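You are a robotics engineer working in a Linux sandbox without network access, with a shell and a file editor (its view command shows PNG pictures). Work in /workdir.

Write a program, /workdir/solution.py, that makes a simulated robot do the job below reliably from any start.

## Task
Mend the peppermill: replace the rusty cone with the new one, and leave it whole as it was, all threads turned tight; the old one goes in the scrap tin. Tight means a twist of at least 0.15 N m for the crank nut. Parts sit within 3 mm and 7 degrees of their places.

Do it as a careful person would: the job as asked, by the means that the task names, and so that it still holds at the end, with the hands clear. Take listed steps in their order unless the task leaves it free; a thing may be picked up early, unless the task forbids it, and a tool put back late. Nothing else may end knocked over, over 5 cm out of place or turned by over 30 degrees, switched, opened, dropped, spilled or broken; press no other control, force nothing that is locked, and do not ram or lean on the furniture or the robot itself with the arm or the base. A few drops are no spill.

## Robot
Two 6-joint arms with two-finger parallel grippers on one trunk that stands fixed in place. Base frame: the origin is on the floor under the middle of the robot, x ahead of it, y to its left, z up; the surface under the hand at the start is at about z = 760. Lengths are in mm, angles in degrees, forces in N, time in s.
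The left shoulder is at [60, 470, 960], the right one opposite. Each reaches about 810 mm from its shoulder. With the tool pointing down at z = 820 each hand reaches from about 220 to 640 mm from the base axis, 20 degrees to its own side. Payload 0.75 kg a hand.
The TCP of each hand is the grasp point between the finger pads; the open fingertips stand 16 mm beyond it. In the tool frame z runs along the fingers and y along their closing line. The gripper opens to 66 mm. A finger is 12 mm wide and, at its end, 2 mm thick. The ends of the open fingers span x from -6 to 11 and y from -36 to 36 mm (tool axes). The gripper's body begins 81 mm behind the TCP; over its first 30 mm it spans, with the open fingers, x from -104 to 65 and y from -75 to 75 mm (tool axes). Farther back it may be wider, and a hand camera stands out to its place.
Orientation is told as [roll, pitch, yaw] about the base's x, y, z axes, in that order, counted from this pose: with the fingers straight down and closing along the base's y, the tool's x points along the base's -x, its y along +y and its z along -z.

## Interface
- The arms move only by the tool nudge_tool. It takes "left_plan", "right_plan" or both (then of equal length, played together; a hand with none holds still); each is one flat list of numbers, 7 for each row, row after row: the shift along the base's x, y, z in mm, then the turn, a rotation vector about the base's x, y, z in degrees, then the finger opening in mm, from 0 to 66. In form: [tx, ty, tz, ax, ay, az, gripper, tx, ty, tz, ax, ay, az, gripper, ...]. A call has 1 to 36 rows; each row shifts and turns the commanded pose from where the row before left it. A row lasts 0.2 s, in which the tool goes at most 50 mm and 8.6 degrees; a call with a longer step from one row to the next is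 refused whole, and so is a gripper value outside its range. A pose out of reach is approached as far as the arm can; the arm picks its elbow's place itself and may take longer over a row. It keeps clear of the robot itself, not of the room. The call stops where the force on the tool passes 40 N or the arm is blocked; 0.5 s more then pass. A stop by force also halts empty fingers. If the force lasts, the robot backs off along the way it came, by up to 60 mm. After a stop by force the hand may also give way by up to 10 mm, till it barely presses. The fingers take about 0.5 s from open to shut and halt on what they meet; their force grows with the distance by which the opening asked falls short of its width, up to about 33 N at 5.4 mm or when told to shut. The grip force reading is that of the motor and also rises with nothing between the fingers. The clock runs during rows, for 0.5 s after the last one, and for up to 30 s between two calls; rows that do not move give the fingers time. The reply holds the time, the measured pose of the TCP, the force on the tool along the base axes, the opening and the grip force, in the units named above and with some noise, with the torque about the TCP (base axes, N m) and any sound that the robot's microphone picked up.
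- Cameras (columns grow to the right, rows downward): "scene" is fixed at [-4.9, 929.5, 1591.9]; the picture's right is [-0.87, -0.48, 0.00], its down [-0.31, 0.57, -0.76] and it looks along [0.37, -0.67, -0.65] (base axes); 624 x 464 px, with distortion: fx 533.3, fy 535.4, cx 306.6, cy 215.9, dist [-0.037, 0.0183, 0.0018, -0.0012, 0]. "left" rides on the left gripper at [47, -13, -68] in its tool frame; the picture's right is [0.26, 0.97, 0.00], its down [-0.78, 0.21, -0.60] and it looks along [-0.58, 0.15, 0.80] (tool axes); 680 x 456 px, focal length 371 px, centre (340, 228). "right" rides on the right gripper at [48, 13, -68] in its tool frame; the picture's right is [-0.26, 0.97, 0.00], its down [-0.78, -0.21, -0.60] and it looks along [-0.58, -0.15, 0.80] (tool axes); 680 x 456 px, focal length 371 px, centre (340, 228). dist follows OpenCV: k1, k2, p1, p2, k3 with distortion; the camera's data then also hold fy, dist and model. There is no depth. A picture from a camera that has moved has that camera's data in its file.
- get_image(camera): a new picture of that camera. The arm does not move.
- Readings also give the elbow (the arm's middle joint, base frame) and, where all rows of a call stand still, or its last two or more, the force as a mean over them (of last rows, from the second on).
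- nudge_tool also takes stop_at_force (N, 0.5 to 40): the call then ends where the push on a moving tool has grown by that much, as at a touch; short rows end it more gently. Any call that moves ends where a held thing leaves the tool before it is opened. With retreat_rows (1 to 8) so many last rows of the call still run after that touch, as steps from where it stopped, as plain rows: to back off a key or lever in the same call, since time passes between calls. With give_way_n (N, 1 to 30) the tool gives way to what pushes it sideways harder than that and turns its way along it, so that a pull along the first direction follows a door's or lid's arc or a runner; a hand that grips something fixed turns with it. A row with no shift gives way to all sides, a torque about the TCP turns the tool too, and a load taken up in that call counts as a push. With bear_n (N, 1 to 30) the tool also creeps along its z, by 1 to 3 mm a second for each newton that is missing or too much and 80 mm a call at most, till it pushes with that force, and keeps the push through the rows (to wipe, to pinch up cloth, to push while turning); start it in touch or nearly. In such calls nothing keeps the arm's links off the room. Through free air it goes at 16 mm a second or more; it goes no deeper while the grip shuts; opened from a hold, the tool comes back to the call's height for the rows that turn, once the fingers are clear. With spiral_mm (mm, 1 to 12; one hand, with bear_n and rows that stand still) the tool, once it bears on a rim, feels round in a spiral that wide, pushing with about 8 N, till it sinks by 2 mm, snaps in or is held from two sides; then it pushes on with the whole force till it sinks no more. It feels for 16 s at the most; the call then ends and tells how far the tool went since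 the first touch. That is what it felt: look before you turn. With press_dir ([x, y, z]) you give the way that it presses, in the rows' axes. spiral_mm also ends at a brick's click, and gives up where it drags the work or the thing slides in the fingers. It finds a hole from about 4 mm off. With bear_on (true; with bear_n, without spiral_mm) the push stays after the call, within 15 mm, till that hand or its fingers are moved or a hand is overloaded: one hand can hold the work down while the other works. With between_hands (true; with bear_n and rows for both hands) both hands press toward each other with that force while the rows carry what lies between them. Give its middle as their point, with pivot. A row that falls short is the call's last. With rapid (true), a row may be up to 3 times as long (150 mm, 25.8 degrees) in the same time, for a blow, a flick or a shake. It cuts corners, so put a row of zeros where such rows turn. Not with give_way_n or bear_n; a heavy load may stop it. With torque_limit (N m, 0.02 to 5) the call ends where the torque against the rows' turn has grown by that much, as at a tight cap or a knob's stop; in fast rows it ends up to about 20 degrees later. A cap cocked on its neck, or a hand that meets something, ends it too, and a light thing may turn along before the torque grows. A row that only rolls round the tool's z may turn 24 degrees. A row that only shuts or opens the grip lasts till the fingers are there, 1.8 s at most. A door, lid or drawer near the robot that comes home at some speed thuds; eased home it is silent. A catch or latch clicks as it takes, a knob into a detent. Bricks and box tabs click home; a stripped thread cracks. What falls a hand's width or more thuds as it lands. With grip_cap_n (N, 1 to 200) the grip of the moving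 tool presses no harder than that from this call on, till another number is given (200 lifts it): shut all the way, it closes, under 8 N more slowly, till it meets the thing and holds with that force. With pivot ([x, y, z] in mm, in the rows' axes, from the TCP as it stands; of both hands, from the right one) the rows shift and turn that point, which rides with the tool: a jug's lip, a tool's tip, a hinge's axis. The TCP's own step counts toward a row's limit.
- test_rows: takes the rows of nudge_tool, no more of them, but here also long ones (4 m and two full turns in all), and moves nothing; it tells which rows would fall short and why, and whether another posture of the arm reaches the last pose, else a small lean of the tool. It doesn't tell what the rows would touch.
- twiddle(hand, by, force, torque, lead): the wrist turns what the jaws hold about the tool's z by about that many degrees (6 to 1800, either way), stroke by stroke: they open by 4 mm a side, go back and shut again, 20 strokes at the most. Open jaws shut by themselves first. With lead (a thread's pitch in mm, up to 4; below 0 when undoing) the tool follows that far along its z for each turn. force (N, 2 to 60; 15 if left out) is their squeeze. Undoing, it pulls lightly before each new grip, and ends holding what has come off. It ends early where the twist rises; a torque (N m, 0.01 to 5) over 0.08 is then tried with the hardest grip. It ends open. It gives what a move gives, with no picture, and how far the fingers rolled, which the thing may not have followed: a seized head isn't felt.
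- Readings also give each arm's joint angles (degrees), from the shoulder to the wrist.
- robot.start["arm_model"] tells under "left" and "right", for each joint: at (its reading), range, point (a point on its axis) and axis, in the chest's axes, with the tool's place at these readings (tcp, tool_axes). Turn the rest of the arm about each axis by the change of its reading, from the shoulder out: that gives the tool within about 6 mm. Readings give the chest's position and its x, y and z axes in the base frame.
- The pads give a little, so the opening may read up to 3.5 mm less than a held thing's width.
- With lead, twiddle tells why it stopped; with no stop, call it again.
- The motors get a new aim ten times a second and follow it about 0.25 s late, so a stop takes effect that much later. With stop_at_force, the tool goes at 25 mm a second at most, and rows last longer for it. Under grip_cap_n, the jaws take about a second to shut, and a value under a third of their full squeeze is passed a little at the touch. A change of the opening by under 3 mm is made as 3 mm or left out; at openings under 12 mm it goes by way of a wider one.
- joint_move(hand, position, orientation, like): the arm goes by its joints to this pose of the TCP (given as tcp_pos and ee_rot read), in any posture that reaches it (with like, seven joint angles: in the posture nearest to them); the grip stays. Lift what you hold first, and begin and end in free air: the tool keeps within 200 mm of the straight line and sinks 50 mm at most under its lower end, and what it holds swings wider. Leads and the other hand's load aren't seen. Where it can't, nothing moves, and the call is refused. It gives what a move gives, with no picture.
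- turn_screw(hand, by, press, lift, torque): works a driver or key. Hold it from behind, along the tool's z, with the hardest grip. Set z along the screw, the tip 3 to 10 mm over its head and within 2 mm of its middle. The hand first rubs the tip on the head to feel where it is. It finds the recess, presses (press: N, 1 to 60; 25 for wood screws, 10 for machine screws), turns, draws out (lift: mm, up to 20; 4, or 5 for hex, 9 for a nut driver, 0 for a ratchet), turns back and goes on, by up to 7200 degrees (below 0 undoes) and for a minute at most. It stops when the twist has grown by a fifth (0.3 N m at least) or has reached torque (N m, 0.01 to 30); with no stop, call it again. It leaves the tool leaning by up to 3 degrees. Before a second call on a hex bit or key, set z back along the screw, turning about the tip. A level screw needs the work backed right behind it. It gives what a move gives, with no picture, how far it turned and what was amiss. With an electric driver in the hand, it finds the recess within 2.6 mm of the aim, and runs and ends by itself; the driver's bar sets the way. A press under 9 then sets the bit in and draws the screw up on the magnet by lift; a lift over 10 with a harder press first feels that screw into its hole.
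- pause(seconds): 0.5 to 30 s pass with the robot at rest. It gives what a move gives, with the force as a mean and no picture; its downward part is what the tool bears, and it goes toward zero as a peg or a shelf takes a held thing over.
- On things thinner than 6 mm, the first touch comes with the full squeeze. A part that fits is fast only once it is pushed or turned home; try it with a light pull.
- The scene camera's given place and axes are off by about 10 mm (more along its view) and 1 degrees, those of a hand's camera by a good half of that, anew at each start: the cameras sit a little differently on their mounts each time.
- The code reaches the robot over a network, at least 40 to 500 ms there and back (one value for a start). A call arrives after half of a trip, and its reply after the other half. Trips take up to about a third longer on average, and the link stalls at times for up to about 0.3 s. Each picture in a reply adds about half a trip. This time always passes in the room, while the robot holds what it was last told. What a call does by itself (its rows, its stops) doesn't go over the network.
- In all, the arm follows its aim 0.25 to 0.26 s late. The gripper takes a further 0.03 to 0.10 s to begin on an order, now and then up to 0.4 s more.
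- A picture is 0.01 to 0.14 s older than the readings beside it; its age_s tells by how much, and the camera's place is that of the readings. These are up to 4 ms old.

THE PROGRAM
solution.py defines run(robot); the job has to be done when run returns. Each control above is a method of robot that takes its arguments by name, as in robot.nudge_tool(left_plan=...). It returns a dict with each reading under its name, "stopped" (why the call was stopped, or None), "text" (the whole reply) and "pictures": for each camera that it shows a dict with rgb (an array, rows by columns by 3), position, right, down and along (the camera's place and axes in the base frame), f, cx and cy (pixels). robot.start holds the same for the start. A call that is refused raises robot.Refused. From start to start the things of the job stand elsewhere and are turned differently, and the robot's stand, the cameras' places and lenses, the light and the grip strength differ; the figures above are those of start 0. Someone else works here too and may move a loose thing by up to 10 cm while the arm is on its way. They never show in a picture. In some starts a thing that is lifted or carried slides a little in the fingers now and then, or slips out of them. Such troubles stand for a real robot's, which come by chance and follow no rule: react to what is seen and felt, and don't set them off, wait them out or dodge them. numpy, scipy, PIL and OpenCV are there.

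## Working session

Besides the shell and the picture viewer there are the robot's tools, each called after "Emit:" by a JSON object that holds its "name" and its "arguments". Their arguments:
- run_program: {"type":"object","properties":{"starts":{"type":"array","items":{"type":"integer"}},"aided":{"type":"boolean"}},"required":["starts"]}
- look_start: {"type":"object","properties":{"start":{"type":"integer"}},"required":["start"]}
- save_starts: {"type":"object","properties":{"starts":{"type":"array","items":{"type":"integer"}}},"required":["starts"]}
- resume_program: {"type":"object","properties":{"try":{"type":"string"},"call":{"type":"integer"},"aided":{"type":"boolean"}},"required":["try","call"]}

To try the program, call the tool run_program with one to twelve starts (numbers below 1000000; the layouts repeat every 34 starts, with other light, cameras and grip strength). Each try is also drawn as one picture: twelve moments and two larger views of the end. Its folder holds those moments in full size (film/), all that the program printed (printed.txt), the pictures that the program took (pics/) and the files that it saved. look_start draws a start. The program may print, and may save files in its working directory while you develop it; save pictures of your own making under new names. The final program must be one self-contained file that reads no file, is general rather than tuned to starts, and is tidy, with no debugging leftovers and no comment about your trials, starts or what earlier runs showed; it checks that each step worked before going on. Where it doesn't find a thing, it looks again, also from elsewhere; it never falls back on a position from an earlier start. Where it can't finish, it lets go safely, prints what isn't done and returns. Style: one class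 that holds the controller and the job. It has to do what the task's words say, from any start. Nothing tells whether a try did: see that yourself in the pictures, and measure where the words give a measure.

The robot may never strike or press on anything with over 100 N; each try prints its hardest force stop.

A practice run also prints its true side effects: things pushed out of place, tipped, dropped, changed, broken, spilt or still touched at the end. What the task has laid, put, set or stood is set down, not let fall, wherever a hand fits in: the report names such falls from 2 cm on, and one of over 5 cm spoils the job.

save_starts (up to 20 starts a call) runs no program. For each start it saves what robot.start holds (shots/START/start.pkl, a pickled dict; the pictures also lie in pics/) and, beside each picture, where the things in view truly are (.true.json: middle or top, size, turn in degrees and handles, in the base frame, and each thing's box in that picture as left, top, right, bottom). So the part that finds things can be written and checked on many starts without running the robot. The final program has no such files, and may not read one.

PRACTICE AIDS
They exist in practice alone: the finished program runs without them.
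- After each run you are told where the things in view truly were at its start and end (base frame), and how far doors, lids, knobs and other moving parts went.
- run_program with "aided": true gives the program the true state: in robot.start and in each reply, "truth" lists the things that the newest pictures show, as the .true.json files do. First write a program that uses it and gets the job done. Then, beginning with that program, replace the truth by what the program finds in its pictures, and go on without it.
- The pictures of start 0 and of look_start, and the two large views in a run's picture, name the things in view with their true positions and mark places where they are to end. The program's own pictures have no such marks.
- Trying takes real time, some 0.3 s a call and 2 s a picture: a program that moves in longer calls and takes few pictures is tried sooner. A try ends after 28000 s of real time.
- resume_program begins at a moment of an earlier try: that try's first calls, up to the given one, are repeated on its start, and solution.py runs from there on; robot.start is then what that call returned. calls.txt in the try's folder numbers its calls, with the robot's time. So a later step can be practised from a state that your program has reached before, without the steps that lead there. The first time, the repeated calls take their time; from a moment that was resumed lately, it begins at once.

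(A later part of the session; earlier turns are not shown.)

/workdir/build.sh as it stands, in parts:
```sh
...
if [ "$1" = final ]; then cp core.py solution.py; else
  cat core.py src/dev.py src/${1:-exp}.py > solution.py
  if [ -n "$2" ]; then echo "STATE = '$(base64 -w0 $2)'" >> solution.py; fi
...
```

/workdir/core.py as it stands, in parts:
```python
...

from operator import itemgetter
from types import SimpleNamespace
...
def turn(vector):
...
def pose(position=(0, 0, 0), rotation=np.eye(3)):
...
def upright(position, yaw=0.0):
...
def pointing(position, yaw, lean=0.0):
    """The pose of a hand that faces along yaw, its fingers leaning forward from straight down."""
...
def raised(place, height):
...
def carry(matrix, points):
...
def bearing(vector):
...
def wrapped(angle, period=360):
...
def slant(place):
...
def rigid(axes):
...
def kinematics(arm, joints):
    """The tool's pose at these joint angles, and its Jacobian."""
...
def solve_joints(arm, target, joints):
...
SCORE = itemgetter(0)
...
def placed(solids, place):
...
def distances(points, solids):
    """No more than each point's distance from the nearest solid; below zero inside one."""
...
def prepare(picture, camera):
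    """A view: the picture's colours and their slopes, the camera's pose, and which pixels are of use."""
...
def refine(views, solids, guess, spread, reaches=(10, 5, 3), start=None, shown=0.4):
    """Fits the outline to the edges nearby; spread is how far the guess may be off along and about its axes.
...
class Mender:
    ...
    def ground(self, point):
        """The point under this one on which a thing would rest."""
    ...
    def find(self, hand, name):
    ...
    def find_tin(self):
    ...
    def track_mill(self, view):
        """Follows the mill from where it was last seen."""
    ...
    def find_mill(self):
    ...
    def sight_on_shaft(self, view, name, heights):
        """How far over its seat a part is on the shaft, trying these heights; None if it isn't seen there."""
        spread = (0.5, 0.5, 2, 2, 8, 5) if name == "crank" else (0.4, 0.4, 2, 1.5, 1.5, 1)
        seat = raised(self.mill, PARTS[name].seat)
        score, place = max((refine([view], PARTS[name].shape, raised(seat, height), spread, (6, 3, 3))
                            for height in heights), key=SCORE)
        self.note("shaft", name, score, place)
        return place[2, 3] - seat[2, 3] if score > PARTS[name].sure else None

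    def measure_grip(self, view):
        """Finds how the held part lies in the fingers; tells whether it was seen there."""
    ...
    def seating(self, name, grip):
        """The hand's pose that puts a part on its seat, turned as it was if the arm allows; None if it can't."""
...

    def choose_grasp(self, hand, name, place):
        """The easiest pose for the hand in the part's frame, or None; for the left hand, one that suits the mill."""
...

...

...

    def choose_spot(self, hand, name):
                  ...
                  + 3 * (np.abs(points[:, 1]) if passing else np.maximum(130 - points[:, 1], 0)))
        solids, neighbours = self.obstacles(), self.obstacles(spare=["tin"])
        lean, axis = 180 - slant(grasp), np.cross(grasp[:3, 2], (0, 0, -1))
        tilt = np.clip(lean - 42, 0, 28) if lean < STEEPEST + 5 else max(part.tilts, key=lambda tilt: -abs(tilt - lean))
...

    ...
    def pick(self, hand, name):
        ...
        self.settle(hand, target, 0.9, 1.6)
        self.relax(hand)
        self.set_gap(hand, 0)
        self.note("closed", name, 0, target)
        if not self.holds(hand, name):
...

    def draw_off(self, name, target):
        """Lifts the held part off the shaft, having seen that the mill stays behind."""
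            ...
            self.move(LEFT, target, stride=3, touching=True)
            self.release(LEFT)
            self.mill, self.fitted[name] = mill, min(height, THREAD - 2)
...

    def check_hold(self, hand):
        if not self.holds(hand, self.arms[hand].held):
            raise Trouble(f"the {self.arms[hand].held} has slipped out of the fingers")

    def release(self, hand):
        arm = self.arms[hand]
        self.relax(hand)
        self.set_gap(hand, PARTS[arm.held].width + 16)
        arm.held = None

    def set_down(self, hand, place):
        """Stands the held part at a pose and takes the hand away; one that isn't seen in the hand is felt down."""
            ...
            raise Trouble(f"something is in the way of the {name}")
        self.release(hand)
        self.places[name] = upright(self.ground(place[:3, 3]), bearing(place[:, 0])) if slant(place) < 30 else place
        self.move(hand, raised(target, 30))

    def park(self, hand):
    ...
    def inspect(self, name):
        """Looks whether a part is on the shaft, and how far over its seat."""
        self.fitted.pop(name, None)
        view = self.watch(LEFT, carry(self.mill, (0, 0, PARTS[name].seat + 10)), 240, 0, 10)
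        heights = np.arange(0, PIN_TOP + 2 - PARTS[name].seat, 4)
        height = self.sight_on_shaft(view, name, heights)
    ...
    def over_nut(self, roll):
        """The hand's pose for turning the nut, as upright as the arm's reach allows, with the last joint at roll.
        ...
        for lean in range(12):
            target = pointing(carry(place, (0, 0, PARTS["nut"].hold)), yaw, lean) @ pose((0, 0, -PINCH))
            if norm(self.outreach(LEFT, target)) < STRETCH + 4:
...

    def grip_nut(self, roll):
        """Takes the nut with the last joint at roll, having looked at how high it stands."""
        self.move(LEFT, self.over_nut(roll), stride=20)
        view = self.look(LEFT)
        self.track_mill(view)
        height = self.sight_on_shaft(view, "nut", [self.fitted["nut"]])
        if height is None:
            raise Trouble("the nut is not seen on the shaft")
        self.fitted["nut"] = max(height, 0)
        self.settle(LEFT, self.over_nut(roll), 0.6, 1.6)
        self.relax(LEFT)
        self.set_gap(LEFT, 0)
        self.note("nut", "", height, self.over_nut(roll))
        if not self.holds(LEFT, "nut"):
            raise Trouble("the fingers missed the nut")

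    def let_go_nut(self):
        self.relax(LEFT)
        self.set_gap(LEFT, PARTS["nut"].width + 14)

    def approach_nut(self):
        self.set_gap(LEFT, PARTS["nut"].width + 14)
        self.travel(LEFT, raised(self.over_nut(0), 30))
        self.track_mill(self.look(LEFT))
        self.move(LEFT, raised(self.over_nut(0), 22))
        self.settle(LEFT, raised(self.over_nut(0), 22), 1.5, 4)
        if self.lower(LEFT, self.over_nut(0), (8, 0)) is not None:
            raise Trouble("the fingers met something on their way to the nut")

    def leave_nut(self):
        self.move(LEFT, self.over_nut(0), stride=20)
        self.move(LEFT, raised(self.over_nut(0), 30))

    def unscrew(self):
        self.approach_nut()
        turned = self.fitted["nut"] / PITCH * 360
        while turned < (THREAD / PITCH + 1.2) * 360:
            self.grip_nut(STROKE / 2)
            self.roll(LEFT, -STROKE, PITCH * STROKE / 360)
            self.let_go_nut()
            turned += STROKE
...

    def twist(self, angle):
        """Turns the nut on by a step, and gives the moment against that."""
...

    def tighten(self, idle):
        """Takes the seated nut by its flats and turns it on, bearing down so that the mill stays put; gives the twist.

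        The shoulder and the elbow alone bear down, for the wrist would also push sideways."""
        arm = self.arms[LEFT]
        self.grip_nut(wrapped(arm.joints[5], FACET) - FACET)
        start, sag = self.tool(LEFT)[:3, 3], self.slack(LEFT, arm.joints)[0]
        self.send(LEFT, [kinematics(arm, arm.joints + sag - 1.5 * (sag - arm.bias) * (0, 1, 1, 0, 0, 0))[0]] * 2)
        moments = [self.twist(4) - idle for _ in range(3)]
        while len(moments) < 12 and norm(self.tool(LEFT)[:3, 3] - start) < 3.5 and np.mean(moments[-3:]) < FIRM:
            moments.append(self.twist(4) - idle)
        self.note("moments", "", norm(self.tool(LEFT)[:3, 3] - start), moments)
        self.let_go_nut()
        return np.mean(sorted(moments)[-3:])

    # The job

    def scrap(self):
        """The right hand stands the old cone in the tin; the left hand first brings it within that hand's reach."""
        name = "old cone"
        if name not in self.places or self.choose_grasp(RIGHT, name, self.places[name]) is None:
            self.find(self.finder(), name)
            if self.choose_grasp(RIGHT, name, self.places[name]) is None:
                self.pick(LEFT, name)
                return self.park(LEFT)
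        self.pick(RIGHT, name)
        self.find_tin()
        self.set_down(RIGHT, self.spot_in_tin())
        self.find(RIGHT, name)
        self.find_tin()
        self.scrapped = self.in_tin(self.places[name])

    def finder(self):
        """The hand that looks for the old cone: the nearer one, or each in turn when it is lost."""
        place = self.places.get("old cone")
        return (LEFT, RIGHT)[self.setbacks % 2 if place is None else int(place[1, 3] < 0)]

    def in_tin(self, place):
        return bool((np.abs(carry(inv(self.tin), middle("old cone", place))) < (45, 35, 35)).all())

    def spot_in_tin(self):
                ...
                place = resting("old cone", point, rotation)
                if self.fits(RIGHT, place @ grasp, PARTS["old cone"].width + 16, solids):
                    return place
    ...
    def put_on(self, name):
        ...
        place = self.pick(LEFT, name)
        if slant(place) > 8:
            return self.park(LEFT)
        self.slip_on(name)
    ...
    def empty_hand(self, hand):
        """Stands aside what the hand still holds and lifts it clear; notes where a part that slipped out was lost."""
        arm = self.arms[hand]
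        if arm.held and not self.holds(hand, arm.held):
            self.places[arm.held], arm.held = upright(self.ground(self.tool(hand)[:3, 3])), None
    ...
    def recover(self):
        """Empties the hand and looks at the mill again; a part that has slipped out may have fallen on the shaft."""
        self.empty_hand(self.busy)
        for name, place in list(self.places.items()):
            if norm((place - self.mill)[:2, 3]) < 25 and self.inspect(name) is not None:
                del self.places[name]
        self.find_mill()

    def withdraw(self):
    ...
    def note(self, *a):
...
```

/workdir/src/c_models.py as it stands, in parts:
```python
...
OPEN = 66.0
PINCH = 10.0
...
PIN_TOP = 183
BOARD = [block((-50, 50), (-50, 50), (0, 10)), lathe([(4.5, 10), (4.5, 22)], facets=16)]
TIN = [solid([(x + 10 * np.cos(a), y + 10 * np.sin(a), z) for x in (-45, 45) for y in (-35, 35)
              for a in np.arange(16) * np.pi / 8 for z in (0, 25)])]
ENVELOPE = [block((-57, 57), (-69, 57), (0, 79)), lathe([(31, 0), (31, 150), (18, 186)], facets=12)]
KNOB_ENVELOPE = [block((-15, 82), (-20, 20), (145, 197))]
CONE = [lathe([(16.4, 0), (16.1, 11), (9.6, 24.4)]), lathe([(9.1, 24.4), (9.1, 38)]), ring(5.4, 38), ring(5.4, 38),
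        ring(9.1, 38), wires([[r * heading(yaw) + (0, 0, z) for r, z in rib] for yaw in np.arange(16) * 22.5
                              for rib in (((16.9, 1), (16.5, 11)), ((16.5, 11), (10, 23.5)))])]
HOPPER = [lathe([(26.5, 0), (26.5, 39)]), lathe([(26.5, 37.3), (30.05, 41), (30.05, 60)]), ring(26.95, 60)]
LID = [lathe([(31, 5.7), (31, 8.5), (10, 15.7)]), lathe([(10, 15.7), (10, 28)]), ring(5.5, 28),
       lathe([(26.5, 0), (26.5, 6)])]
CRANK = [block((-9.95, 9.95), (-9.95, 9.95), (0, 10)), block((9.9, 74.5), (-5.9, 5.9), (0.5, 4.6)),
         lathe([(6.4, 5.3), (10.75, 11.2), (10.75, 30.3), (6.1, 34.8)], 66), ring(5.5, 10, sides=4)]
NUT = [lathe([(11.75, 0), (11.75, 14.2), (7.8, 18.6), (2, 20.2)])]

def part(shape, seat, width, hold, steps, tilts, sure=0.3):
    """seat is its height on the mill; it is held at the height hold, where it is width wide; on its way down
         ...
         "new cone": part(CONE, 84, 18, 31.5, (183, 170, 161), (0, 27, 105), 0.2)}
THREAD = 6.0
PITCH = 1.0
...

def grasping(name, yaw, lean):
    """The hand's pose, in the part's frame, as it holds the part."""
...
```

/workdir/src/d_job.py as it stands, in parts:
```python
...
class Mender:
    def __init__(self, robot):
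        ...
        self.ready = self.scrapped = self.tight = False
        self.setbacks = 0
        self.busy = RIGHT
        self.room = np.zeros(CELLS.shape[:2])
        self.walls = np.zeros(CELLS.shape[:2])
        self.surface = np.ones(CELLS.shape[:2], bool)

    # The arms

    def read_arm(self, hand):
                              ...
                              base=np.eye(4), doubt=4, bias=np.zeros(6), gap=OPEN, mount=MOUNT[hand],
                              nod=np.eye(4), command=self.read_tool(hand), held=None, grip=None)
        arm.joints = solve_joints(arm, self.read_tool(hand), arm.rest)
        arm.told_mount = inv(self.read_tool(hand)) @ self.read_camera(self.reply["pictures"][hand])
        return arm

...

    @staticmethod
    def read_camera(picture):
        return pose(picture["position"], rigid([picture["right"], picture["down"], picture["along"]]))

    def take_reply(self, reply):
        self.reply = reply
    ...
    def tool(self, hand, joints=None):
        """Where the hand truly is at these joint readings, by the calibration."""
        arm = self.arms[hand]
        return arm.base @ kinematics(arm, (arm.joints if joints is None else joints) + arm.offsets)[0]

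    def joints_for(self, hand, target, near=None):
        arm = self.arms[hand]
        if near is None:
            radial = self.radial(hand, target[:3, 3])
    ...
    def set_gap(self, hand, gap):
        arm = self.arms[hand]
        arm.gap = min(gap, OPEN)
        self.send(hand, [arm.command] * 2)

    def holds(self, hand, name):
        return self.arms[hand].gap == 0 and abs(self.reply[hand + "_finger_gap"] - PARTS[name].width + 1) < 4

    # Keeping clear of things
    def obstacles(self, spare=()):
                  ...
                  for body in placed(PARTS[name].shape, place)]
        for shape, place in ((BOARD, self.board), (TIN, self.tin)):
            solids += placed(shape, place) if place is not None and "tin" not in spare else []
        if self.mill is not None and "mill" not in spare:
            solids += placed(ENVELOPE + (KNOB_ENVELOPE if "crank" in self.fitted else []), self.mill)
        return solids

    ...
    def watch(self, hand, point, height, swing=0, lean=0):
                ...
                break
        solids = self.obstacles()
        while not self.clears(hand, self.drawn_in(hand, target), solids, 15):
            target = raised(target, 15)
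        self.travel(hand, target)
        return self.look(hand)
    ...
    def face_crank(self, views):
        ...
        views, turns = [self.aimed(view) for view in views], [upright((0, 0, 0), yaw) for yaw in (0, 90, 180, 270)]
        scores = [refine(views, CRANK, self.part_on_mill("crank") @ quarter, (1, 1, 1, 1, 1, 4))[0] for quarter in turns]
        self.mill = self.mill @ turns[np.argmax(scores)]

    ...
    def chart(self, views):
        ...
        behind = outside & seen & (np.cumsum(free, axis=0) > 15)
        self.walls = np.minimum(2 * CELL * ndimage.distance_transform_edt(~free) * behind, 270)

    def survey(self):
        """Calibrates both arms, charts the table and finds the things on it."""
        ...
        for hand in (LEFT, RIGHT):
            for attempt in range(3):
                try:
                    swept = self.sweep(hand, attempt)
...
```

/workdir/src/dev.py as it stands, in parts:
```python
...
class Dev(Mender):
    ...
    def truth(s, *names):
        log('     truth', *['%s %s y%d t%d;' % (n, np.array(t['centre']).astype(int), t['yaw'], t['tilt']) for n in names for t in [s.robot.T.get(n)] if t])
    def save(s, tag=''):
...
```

View /workdir/v/a.png

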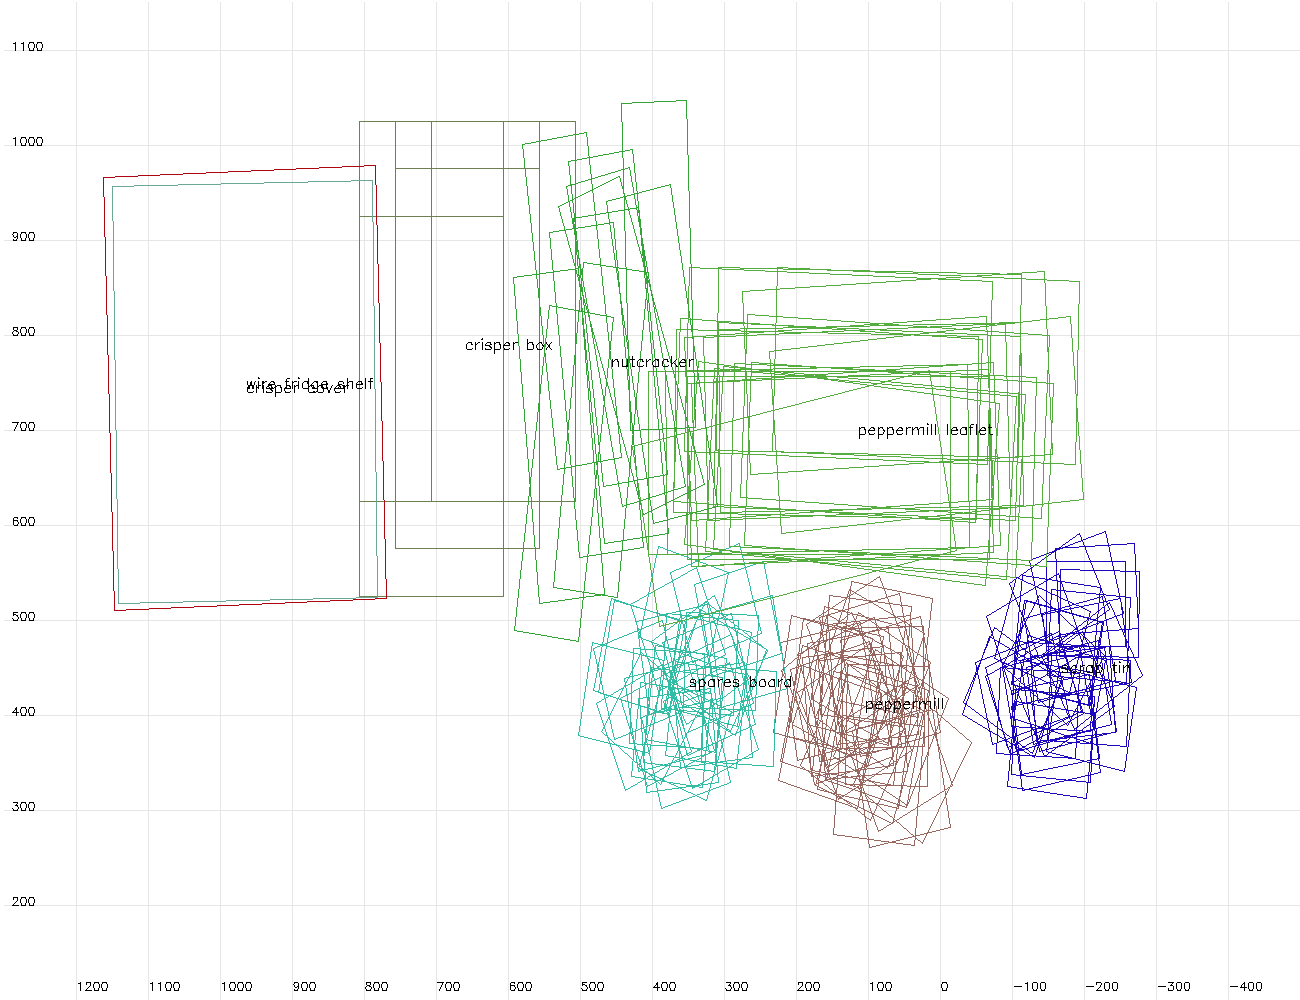

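```bash
cd /workdir && cat > tools/ch.py <<'E'
from show import *
ims=[]
for run in sys.argv[1:]:
    run='runs/'+run
    ns=sorted(int(f.split('_')[-1][:-4]) for f in glob.glob(run+'/state_*.pkl'))
    m=state(run+'/state_%d.pkl'%ns[0]); T=pickle.load(open(run+'/state_%d.pkl'%ns[min(8,len(ns)-1)],'rb'))[2]
    im=np.dstack([np.clip(m.room*3,0,255),np.clip(m.room*3,0,255)+0*m.room,m.walls*.9]).astype(np.uint8); im[~m.surface&(m.walls==0)]=(70,0,0)
    im=cv2.resize(im,None,fx=2,fy=2,interpolation=0)
    for t in T.values():
        if 'size' in t and 'yaw' in t and 'centre' in t:
            R=turn([0,0,t['yaw']])[:2,:2];z=np.array(t['size'][:2])/2
            cv2.polylines(im,[np.array([((R@(z*k)+t['centre'][:2]-CELLS[0,0])/2)[::-1] for k in((1,1),(1,-1),(-1,-1),(-1,1))]).astype(int)],True,(255,0,255))
    ims.append(im[::-1,::-1].copy())
mont(ims,2,'v/a.png',1,sys.argv[1:])
E
python3 tools/ch.py 032_start0 032_start2 032_start4 032_start8 032_start9 032_start10
```

```text
(no output)
```

View /workdir/v/a.png

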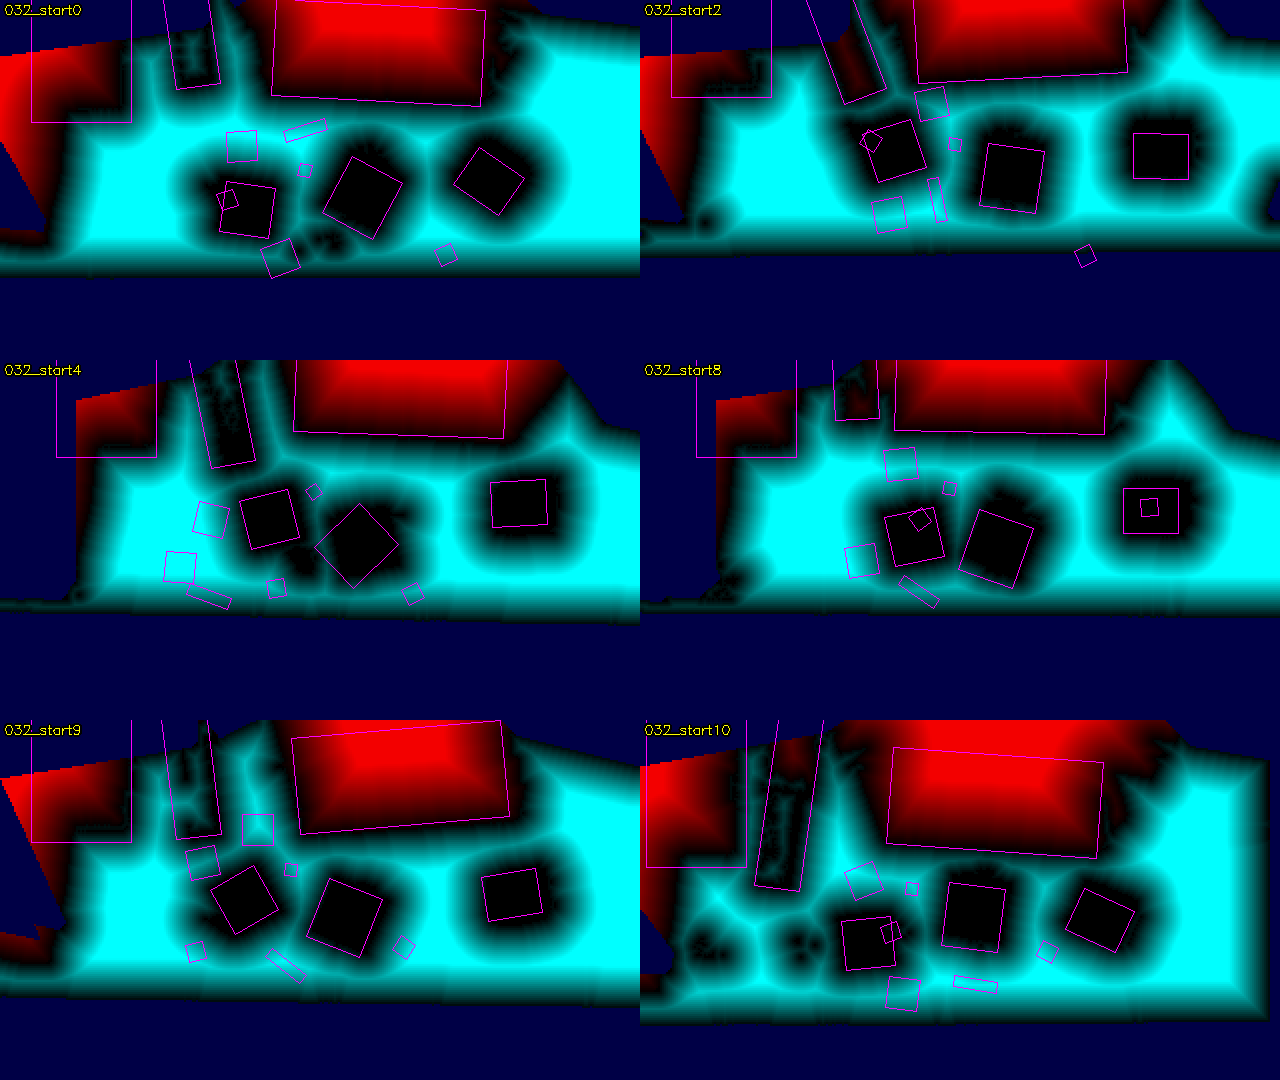

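```bash
cd /workdir && cat > tools/t3.py <<'E'
from show import *
m=state('runs/032_start10/state_910.pkl')
p=m.places['new cone']; print(p, m.places['nut'][:3,3], m.radial('left',p[:3,3]), bearing(p[:,2]), m.table)
print(m.choose_grasp('left','new cone',p))
nut=m.places.pop('nut'); g=m.choose_grasp('left','new cone',p); print(g if g is None else (180-slant(g),180-slant(p@g)))
m.walls*=0; g=m.choose_grasp('left','new cone',p); print(g if g is None else (180-slant(g),180-slant(p@g)))
m.places['nut']=nut; g=m.choose_grasp('left','new cone',p); print(g if g is None else (180-slant(g),180-slant(p@g)))
v=load('runs/032_start10/v910.png');w=load('runs/032_start10/v908.png')
mont([draw(x,[(CONE,p),(NUT,nut)]) for x in (v,w)],2,'v/a.png')
E
python3 tools/t3.py
```

```text
[[ -0.52   0.2    0.83 533.26]
 [  0.86   0.12   0.5  234.67]
 [  0.     0.97  -0.24 778.41]
 [  0.     0.     0.     1.  ]] [484.   276.   759.59] -26.454139344860874 31.173634531081298 759.5906674272172
None
None
(np.float64(105.00000000000001), np.float64(3.894199408754673))
(np.float64(105.00000000000001), np.float64(3.894199408754673))
```

View /workdir/v/a.png

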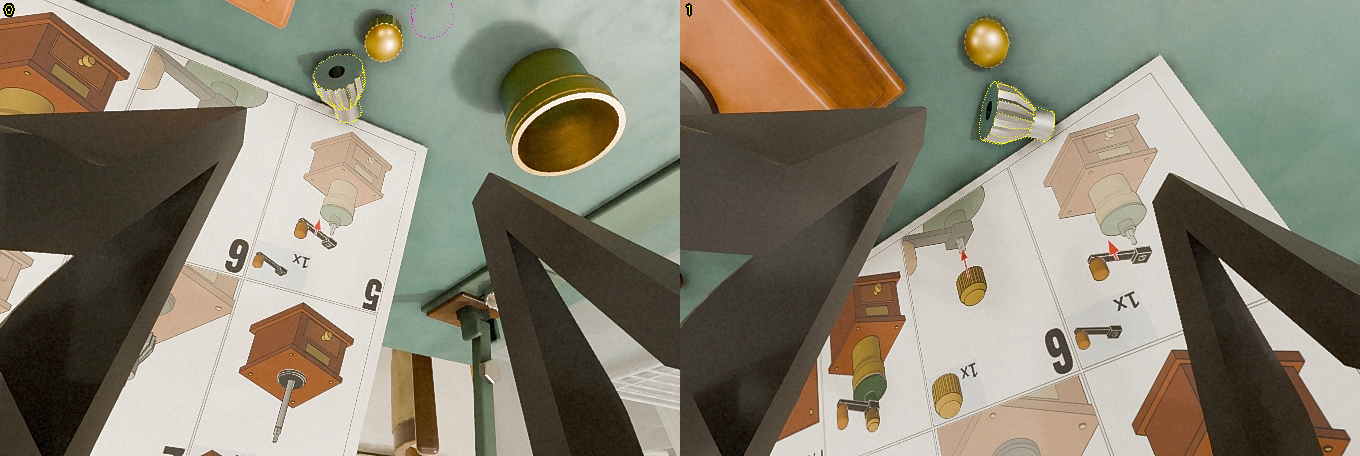

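```bash
cd /workdir && cp -r src src_bak_032 && python3 - <<'E'
def edit(p,*pairs):
    s=open(p).read()
    for a,b in pairs:
        assert s.count(a)==1,(p,a,s.count(a))
        s=s.replace(a,b)
    open(p,'w').write(s)
def between(p,a,b,new):
    s=open(p).read(); i=s.index(a); j=s.index(b,i); open(p,'w').write(s[:i]+new+s[j:])
C,D,J='src/c_models.py','src/d_job.py','src/e_job.py'
between(C,'def part(','THREAD =','''def part(shape, seat, holds, steps, tilts, topple=28, sure=0.3):
    """seat is its height on the mill. holds are the x, z and width of the places where it can be pinched, the first
    being the one for fitting it. On its way down the shaft it passes the steps. It can rest at the tilts, and rocks
    upright from a tilt up to topple. A fit that scores sure is believed."""
    return SimpleNamespace(shape=shape, seat=seat, holds=holds, steps=steps, tilts=tilts, topple=topple, sure=sure,
                           corners=np.unique(np.vstack([body.ends[:, 0] for body in shape]), axis=0))


NUT_WIDTH = 24
PARTS = {"nut": part(NUT, 170, [(0, 10.5, NUT_WIDTH)], (183,), (0, 90)),
         "crank": part(CRANK, 160, [(0, 8.5, 20), (66, 20, 21.5)], (183, 170), (0, 88, -88, 180), 20),
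         "lid": part(LID, 132, [(0, 23.5, 20), (0, 4, 58)], (183, 170, 161, 138), (0, 137, 180), 55),
         "hopper": part(HOPPER, 78, [(0, 48, 60), (0, 18, 53)], (122, 84), (0, 87, 180)),
         "old cone": part(CONE, 84, [(0, 31.5, 18), (0, 6, 33)], (), (0, 105), sure=0.2),
         "new cone": part(CONE, 84, [(0, 31.5, 18), (0, 6, 33)], (183, 170, 161), (0, 27, 105), sure=0.2)}
DROOPS = [pose(rotation=turn([0, angle, 0])) for angle in (0, 5.5, 11)]
''')
s=open(C).read(); s=s[:s.index('def grasping(')]+'''def grasping(hold, yaw, lean):
    """The hand's pose, in the part's frame, as it pinches the part at a hold."""
    height = hold[1] + 4 * min(abs(np.sin(np.radians(lean))), 0.5)
    return pointing((hold[0], 0, height), yaw, lean) @ pose((0, 0, -PINCH))


def girth(name, grasp):
    """How wide a part is where this grasp pinches it."""
    pinch = carry(grasp, (0, 0, PINCH))
    return min(PARTS[name].holds, key=lambda hold: norm(pinch - (hold[0], 0, hold[1])))[2]


def opening(width):
    return min(width + 16, OPEN)


'''; open(C,'w').write(s)

edit(D,
('''held=None, grip=None)''','''held=None, grip=None, width=0)'''),
('''        arm.told_mount = inv(self.read_tool(hand)) @ self.read_camera(self.reply["pictures"][hand])
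''',''),
('''    @staticmethod
    def read_camera(picture):
        return pose(picture["position"], rigid([picture["right"], picture["down"], picture["along"]]))

''',''),
('''        arm = self.arms[hand]
        picture = self.robot.get_image(camera=hand)["pictures"][hand]
        arm.joints = solve_joints(arm, self.read_camera(picture) @ inv(arm.told_mount), arm.joints)
        view = prepare(picture, np.eye(4))
        view.hand, view.joints, view.gap = hand, arm.joints, self.reply[hand + "_finger_gap"]
''','''        view = prepare(self.robot.get_image(camera=hand)["pictures"][hand], np.eye(4))
        view.hand, view.joints, view.gap = hand, self.arms[hand].joints, self.reply[hand + "_finger_gap"]
'''),
('''        arm.gap = min(gap, OPEN)
''','''        arm.gap = gap
'''),
('''    def holds(self, hand, name):
        return self.arms[hand].gap == 0 and abs(self.reply[hand + "_finger_gap"] - PARTS[name].width + 1) < 4
''','''    def holds(self, hand):
        arm = self.arms[hand]
        return arm.gap == 0 and abs(self.reply[hand + "_finger_gap"] + 1 - arm.width) < 3.5 + arm.width / 20

    def pinch(self, hand, width):
        """Shuts the fingers; tells whether they hold something of this width."""
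        self.relax(hand)
        self.set_gap(hand, 0)
        self.arms[hand].width = width
        return self.holds(hand)

    def release(self, hand):
        self.relax(hand)
        self.set_gap(hand, opening(max(self.arms[hand].width, self.reply[hand + "_finger_gap"])))
        self.arms[hand].held = None
'''),
('''        for shape, place in ((BOARD, self.board), (TIN, self.tin)):
            solids += placed(shape, place) if place is not None and "tin" not in spare else []
        if self.mill is not None and "mill" not in spare:
            solids += placed(ENVELOPE + (KNOB_ENVELOPE if "crank" in self.fitted else []), self.mill)
''','''        bare = "crank" in self.places or self.arms[LEFT].held == "crank"
        for name, shape, place in (("board", BOARD, self.board), ("tin", TIN, self.tin),
                                   ("mill", ENVELOPE + ([] if bare else KNOB_ENVELOPE), self.mill)):
            solids += placed(shape, place) if place is not None and name not in spare else []
'''),
('''        solids = self.obstacles()
        while not self.clears(hand, self.drawn_in(hand, target), solids, 15):
            target = raised(target, 15)
''','''        solids, target = self.obstacles(), self.drawn_in(hand, target)
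        while not self.clears(hand, target, solids, 15) or (
                charted(self.clutter, target[:3, 3]) and target[2, 3] < self.table + 225):
            target = self.drawn_in(hand, raised(target, 15))
'''),
('''        self.surface = np.ones(CELLS.shape[:2], bool)
''','''        self.surface = np.ones(CELLS.shape[:2], bool)
        self.clutter = ~self.surface
'''),
('''behind, 270)
''','''behind, 270)
        self.clutter = ndimage.binary_dilation(ndimage.binary_opening(behind, iterations=4), iterations=80 // CELL)
'''),
('''        scores = [refine(views, CRANK, self.part_on_mill("crank") @ quarter, (1, 1, 1, 1, 1, 4))[0] for quarter in turns]
''','''        scores = [max(refine(views, CRANK, self.part_on_mill("crank") @ quarter @ droop, (1, 1, 1, 1, 3, 4))[0]
                      for droop in DROOPS) for quarter in turns]
'''),
('''        self.setbacks = 0
''','''        self.setbacks = 0
        self.handled = self.in_the_way = None
'''),
)
edit(J,
('''        score, place = max((refine([view], PARTS[name].shape, raised(seat, height), spread, (6, 3, 3))
                            for height in heights), key=SCORE)
''','''        score, place = max((refine([view], PARTS[name].shape, raised(seat, height) @ droop, spread, (6, 3, 3))
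                            for height in heights for droop in DROOPS[:3 if name == "crank" else 1]), key=SCORE)
'''),
('''(0.5, 0.5, 2, 2, 8, 5)''','''(0.5, 0.5, 2, 2, 4, 5)'''))
between(J,'    def choose_grasp(','    def draw_off(','''    def grasps(self, hand, name, place, holds):
        """The poses of the hand, in the part's frame, that pinch it at these holds, the easiest first."""
        standing, radial = slant(place) < 8, self.radial(hand, place[:3, 3])
        yaws = np.arange(0, 360, 15) + radial - bearing(place[:, 0]) * standing
        leans = (0, 4, 8, 12, 16, 22, 30) if standing else (0, 15, 30, 45, 60, 70, *range(90, 181, 15))

        def effort(grasp):
            target, lean = place @ grasp, 180 - slant(grasp)
            return (lean + 180 - slant(target) + abs(wrapped(bearing(target[:, 1]) - 90 - radial)) / 8
                    + 60 * abs(target[2, 1]) + (200 + lean / 2) * (lean > STEEPEST))

        grasps = [grasping(hold, yaw, lean * side) for hold in holds for lean in leans for side in (1, -1)
                  for yaw in ((0, 180) if name == "crank" and not hold[0] else yaws)]
        return sorted((grasp for grasp in grasps if slant(place @ grasp) > 120), key=effort)

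    def choose_grasp(self, hand, name, place, anyhow=False):
        """The easiest pose for the hand in the part's frame, or None; unless any will do, one that suits the mill."""
        on_shaft, holds = name in self.fitted, PARTS[name].holds
        rise = PIN_TOP + 10 - (place[2, 3] - self.mill[2, 3]) if on_shaft else 35
        fitting = not (anyhow or on_shaft or name == "old cone" or slant(place) > 8)
        grasps = self.grasps(hand, name, place, holds if anyhow or slant(place) > 60 else holds[:1])
        for spare in ([], ["board", "tin"])[:1 + anyhow]:
            solids = self.obstacles([name] + ["mill"] * on_shaft + spare)
            for grasp in grasps:
                if (self.fits(hand, place @ grasp, opening(girth(name, grasp)), solids, rise)
                        and not (fitting and self.seating(name, inv(grasp)) is None)):
                    return grasp
        return None

    def choose_spot(self, hand, name):
        """A pose on the bare table, as near upright as may be, at which the hand can leave what it holds.

        The old cone goes between the arms."""
        grasp, part, passing = inv(self.arms[hand].grip), PARTS[name], name == "old cone"
        points = self.cells(0)[::4, ::4][self.room[::4, ::4] > 28]
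        start = self.tool(hand)[:3, 3]
        effort = (norm((points - start)[:, :2], axis=1) - 2 * np.minimum(charted(self.room, points), 60)
                  + 3 * (np.abs(points[:, 1]) if passing else np.maximum(130 - points[:, 1], 0)))
        solids, neighbours = self.obstacles(), self.obstacles(spare=["board", "tin"])
        lean, axis = 180 - slant(grasp), np.cross(grasp[:3, 2], (0, 0, -1))
        tilts = [np.clip(lean - 42, 0, part.topple)] * (lean < part.topple + 49) + [
            tilt for tilt in part.tilts if tilt > part.topple and abs(tilt - lean) < 55] + [lean]

        def suits(place, room):
            corners, rights = carry(place, part.corners[::3]), slant(place) < part.topple + 1
            if (charted(self.room, corners).min() < 14 or distances(corners, solids).min() < 10
                    or distances(corners, neighbours).min() < room
                    or not self.fits(hand, raised(place @ grasp, 4), opening(self.arms[hand].width), solids)):
                return False
            if rights and not passing or slant(place) > 115:
                return True
            again = self.choose_grasp(RIGHT if passing and rights else hand, name, place)
            return again is not None and slant(again) > 180 - STEEPEST

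        for tilt, room in product(tilts, (55, 35)):
            for point in points[np.argsort(effort)][:900]:
                if distances(point[None] + (0, 0, 10), neighbours)[0] > room + 12:
                    for swing in (0, 45, -45, 90, -90, 135, -135, 180):
                        yaw = self.radial(hand, point) + swing - (bearing(grasp[:, 1]) - 90)
                        place = resting(name, point, turn([0, 0, yaw]) @ turn(axis / (norm(axis) + 1e-9) * tilt))
                        if suits(place, room):
                            return place
        raise Trouble(f"there is no room for the {name}")

    def pick(self, hand, name):
        """Takes a part from the table or off the shaft, and gives the pose at which it was."""
        arm, part, on_shaft = self.arms[hand], PARTS[name], name in self.fitted
        self.handled = name
        if not on_shaft:
            self.find(hand, name)
        place = self.part_on_mill(name) if on_shaft else self.places[name]
        grasp = self.choose_grasp(hand, name, place)
        grasp = self.choose_grasp(hand, name, place, anyhow=True) if grasp is None else grasp
        if grasp is None:
            self.in_the_way = min(set(self.places) - {name}, default=None,
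                                  key=lambda other: norm((self.places[other] - place)[:2, 3]))
            raise Trouble(f"the hand cannot get at the {name}")
        self.set_gap(hand, opening(girth(name, grasp)))
        self.travel(hand, raised(place @ grasp, 35))
        view = self.look(hand)
        if on_shaft:
            self.track_mill(view)
            place = self.part_on_mill(name)
        else:
            score, place = refine([view], part.shape, place, (2, 2, 0.7, 0.5, 0.5, 2))
            self.note("hover", name, score, place)
            if score < part.sure:
                raise Trouble(f"the {name} is not where it was")
        target = place @ grasp
        self.move(hand, raised(target, 20))
        self.settle(hand, raised(target, 20), 1.5, 4)
        if self.lower(hand, target, (8, 0)) is not None:
            raise Trouble(f"the fingers met something on their way to the {name}")
        self.settle(hand, target, 0.9, 1.6)
        if not self.pinch(hand, girth(name, grasp)):
            raise Trouble(f"the fingers missed the {name}")
        self.note("closed", name, 0, target)
        arm.held, arm.grip = name, inv(self.tool(hand)) @ place
        self.places.pop(name, None)
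        if on_shaft:
            self.draw_off(name, target)
        else:
            self.move(hand, raised(target, 18))
        self.check_hold(hand)
        self.measure_grip(self.look(hand))
        return place

''')
edit(J,
('''        if not self.holds(hand, self.arms[hand].held):
''','''        if not self.holds(hand):
'''),
('''    def release(self, hand):
        arm = self.arms[hand]
        self.relax(hand)
        self.set_gap(hand, PARTS[arm.held].width + 16)
        arm.held = None

''',''),
('''        self.places[name] = upright(self.ground(place[:3, 3]), bearing(place[:, 0])) if slant(place) < 30 else place
''','''        rights = slant(place) < PARTS[name].topple + 2
        self.places[name] = upright(self.ground(place[:3, 3]), bearing(place[:, 0])) if rights else place
'''),
('''(0, 0, PARTS["nut"].hold)''','''(0, 0, 12)'''),
('''(0, 0, PARTS[name].seat + 10)), 240, 0, 10)''','''(0, 0, PARTS[name].seat + 10)), 240,
                          (0, 35, -35)[self.setbacks % 3], 10)'''),
('''self.obstacles(spare=["tin"])
        radial''','''self.obstacles(spare=["tin"])
        radial'''),
('''PARTS["old cone"].width + 16, solids)''','''opening(self.arms[RIGHT].width), solids)'''),
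)
between(J,'    def grip_nut(','    def twist(','''    def grip_nut(self, roll):
        """Takes the nut, clear of the crank, with the last joint at roll, having looked at how high it stands."""
        self.move(LEFT, self.over_nut(roll), stride=20)
        view = self.look(LEFT)
        self.track_mill(view)
        height = self.sight_on_shaft(view, "nut", [self.fitted["nut"]])
        if height is None:
            raise Trouble("the nut is not seen on the shaft")
        self.fitted["nut"] = max(height, 0)
        for _ in range(3):
            self.settle(LEFT, self.over_nut(roll), 0.6, 1.6)
            gripped = self.pinch(LEFT, NUT_WIDTH)
            self.note("nut", "", height, self.over_nut(roll))
            if gripped and -3 < (self.tool(LEFT) - self.over_nut(roll))[2, 3] < 4:
                return
            self.release(LEFT)
        raise Trouble("the fingers missed the nut")

    def bear_down(self):
        """Presses the mill on to the table by its nut, so that it does not turn along.

        The shoulder and the elbow alone do that, for the wrist would also push sideways."""
        arm = self.arms[LEFT]
        sag = self.slack(LEFT, arm.joints)[0]
        self.send(LEFT, [kinematics(arm, arm.joints + sag - 1.5 * (sag - arm.bias) * (0, 1, 1, 0, 0, 0))[0]] * 2)

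    def approach_nut(self):
        self.handled = "nut"
        self.set_gap(LEFT, opening(NUT_WIDTH))
        self.travel(LEFT, raised(self.over_nut(0), 30))
        self.track_mill(self.look(LEFT))
        self.move(LEFT, raised(self.over_nut(0), 22))
        self.settle(LEFT, raised(self.over_nut(0), 22), 1.5, 4)
        if self.lower(LEFT, self.over_nut(0), (8, 0)) is not None:
            raise Trouble("the fingers met something on their way to the nut")

    def leave_nut(self):
        self.move(LEFT, self.over_nut(0), stride=20)
        self.move(LEFT, raised(self.over_nut(0), 30))

    def unscrew(self):
        """Breaks the nut loose by two short turns, and runs it up the thread till it is free."""
        self.approach_nut()
        for angle in (-25, -40) if self.fitted["nut"] < 1 else ():
            self.grip_nut(self.arms[LEFT].joints[5])
            self.bear_down()
            self.roll(LEFT, angle)
            self.note("moments", "", 0, [self.reply["left_moment"][2]])
            self.release(LEFT)
        turned = self.fitted["nut"] / PITCH * 360
        while turned < (THREAD / PITCH + 1.2) * 360:
            self.grip_nut(STROKE / 2)
            self.roll(LEFT, -STROKE, PITCH * STROKE / 360)
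            self.release(LEFT)
            turned += STROKE
            self.fitted["nut"] = min(self.fitted["nut"] + PITCH * STROKE / 360, THREAD)
        if self.fitted["nut"] < THREAD - 1.5:
            raise Trouble("the nut does not come up the thread")
        self.fitted["nut"] = THREAD
        self.leave_nut()
        self.face_crank([self.watch(LEFT, carry(self.mill, (0, 0, 165)), 270)])

''')
between(J,'    def tighten(','    # The job','''    def tighten(self, idle):
        """Takes the seated nut by its flats and turns it on; gives the twist that it bore."""
        self.grip_nut(wrapped(self.arms[LEFT].joints[5], FACET) - FACET)
        start = self.tool(LEFT)[:3, 3]
        self.bear_down()
        moments = [self.twist(4) - idle for _ in range(3)]
        while len(moments) < 12 and norm(self.tool(LEFT)[:3, 3] - start) < 3.5 and np.mean(moments[-3:]) < FIRM:
            moments.append(self.twist(4) - idle)
        self.note("moments", "", norm(self.tool(LEFT)[:3, 3] - start), moments)
        self.release(LEFT)
        return np.mean(sorted(moments)[-3:])

''')
s=open(J).read().replace('self.let_go_nut()','self.release(LEFT)'); open(J,'w').write(s)
between(J,'    def scrap(','    def finder(','''    def scrap(self):
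        """The right hand stands the old cone in the tin; the left hand first brings it within that hand's reach."""
        name = self.handled = "old cone"
        if name not in self.places or self.choose_grasp(RIGHT, name, self.places[name]) is None:
            self.find(self.finder(), name)
            if self.choose_grasp(RIGHT, name, self.places[name], anyhow=True) is None:
                self.scrapped = self.in_tin(self.places[name])
                if not self.scrapped:
                    self.pick(LEFT, name)
                    self.park(LEFT)
                return
        self.find_tin()
        self.pick(RIGHT, name)
        self.set_down(RIGHT, self.spot_in_tin())
        self.find(RIGHT, name)
        self.find_tin()
        self.scrapped = self.in_tin(self.places[name])

''')
edit(J,
('''        return bool((np.abs(carry(inv(self.tin), middle("old cone", place))) < (45, 35, 35)).all())''',
 '''        return self.tin is not None and (np.abs(carry(inv(self.tin), middle("old cone", place))) < (45, 35, 35)).all()'''),
('''        for attempt in range(3):
            if self.tin is not None:''','''        self.set_gap(RIGHT, OPEN)
        for attempt in range(3):
            if self.tin is not None:'''),
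('''        if slant(place) > 8:
            return self.park(LEFT)''','''        if slant(place) > 8 or self.arms[LEFT].width != PARTS[name].holds[0][2]:
            return self.park(LEFT)'''),
('''        if arm.held and not self.holds(hand, arm.held):''','''        if arm.held and not self.holds(hand):'''),
('''            self.relax(hand)
            self.set_gap(hand, self.reply[hand + "_finger_gap"] + 16)
''','''            self.release(hand)
'''),
('''        """Empties the hand and looks at the mill again; a part that has slipped out may have fallen on the shaft."""
        self.empty_hand(self.busy)
        for name, place in list(self.places.items()):
            if norm((place - self.mill)[:2, 3]) < 25 and self.inspect(name) is not None:
                del self.places[name]
        self.find_mill()
''','''        """Empties the hand and looks at the mill again, where the part last handled may be; makes room if need be."""
        self.empty_hand(self.busy)
        self.find_mill()
        name, other, self.in_the_way = self.handled, self.in_the_way, None
        if name and norm((self.places.get(name, self.mill) - self.mill)[:2, 3]) < 40 and not (
                name == "new cone" and "old cone" in self.fitted):
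            if self.inspect(name) is not None:
                self.places.pop(name, None)
        if other and other != "old cone":
            self.pick(LEFT, other)
            self.park(LEFT)
'''),
)
edit('src/a_geometry.py',('from operator','from itertools import product\nfrom operator'))
edit('src/dev.py',("for t in [s.robot.T.get(n)] if t]","for t in [s.robot.T.get(n)] if t and 'yaw' in t and 'centre' in t]"))
E
./build.sh exp && grep -n "\.width\|\.hold\b" core.py && python3 tools/t3.py
```

```text
728:        return arm.gap == 0 and abs(self.reply[hand + "_finger_gap"] + 1 - arm.width) < 3.5 + arm.width / 20
734:        self.arms[hand].width = width
739:        self.set_gap(hand, opening(max(self.arms[hand].width, self.reply[hand + "_finger_gap"])))
1197:                    or not self.fits(hand, raised(place @ grasp, 4), opening(self.arms[hand].width), solids)):
1507:                if self.fits(RIGHT, place @ grasp, opening(self.arms[RIGHT].width), solids):
1525:        if slant(place) > 8 or self.arms[LEFT].width != PARTS[name].holds[0][2]:
[[ -0.52   0.2    0.83 533.26]
 [  0.86   0.12   0.5  234.67]
 [  0.     0.97  -0.24 778.41]
 [  0.     0.     0.     1.  ]] [484.   276.   759.59] -26.454139344860874 31.173634531081298 759.5906674272172
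None
None
(np.float64(89.99999999999999), np.float64(14.154394100265023))
(np.float64(89.99999999999999), np.float64(14.154394100265023))
```

```bash
cd /workdir && ls && wc -l src/* && cat build.sh && ls runs | tail -5
```

```text
__pycache__
build.sh
core.py
pics
runs
shots
solution.py
src
src_bak_032
start0
tools
v
  113 src/a_geometry.py
  271 src/b_shapes.py
  128 src/c_models.py
  482 src/d_job.py
   58 src/dev.py
  615 src/e_job.py
    2 src/exp.py
    9 src/exp2.py
    3 src/exp_id.py
 1681 total
#!/bin/bash
# build.sh [exp-file] [state.pkl]: dev build;  build.sh final: final build
cd /workdir
cat src/[a-e]_*.py > core.py
if [ "$1" = final ]; then cp core.py solution.py; else
  cat core.py src/dev.py src/${1:-exp}.py > solution.py
  if [ -n "$2" ]; then echo "STATE = '$(base64 -w0 $2)'" >> solution.py; fi
fi
python3 -m py_compile solution.py
032_start10
032_start2
032_start4
032_start8
032_start9
```

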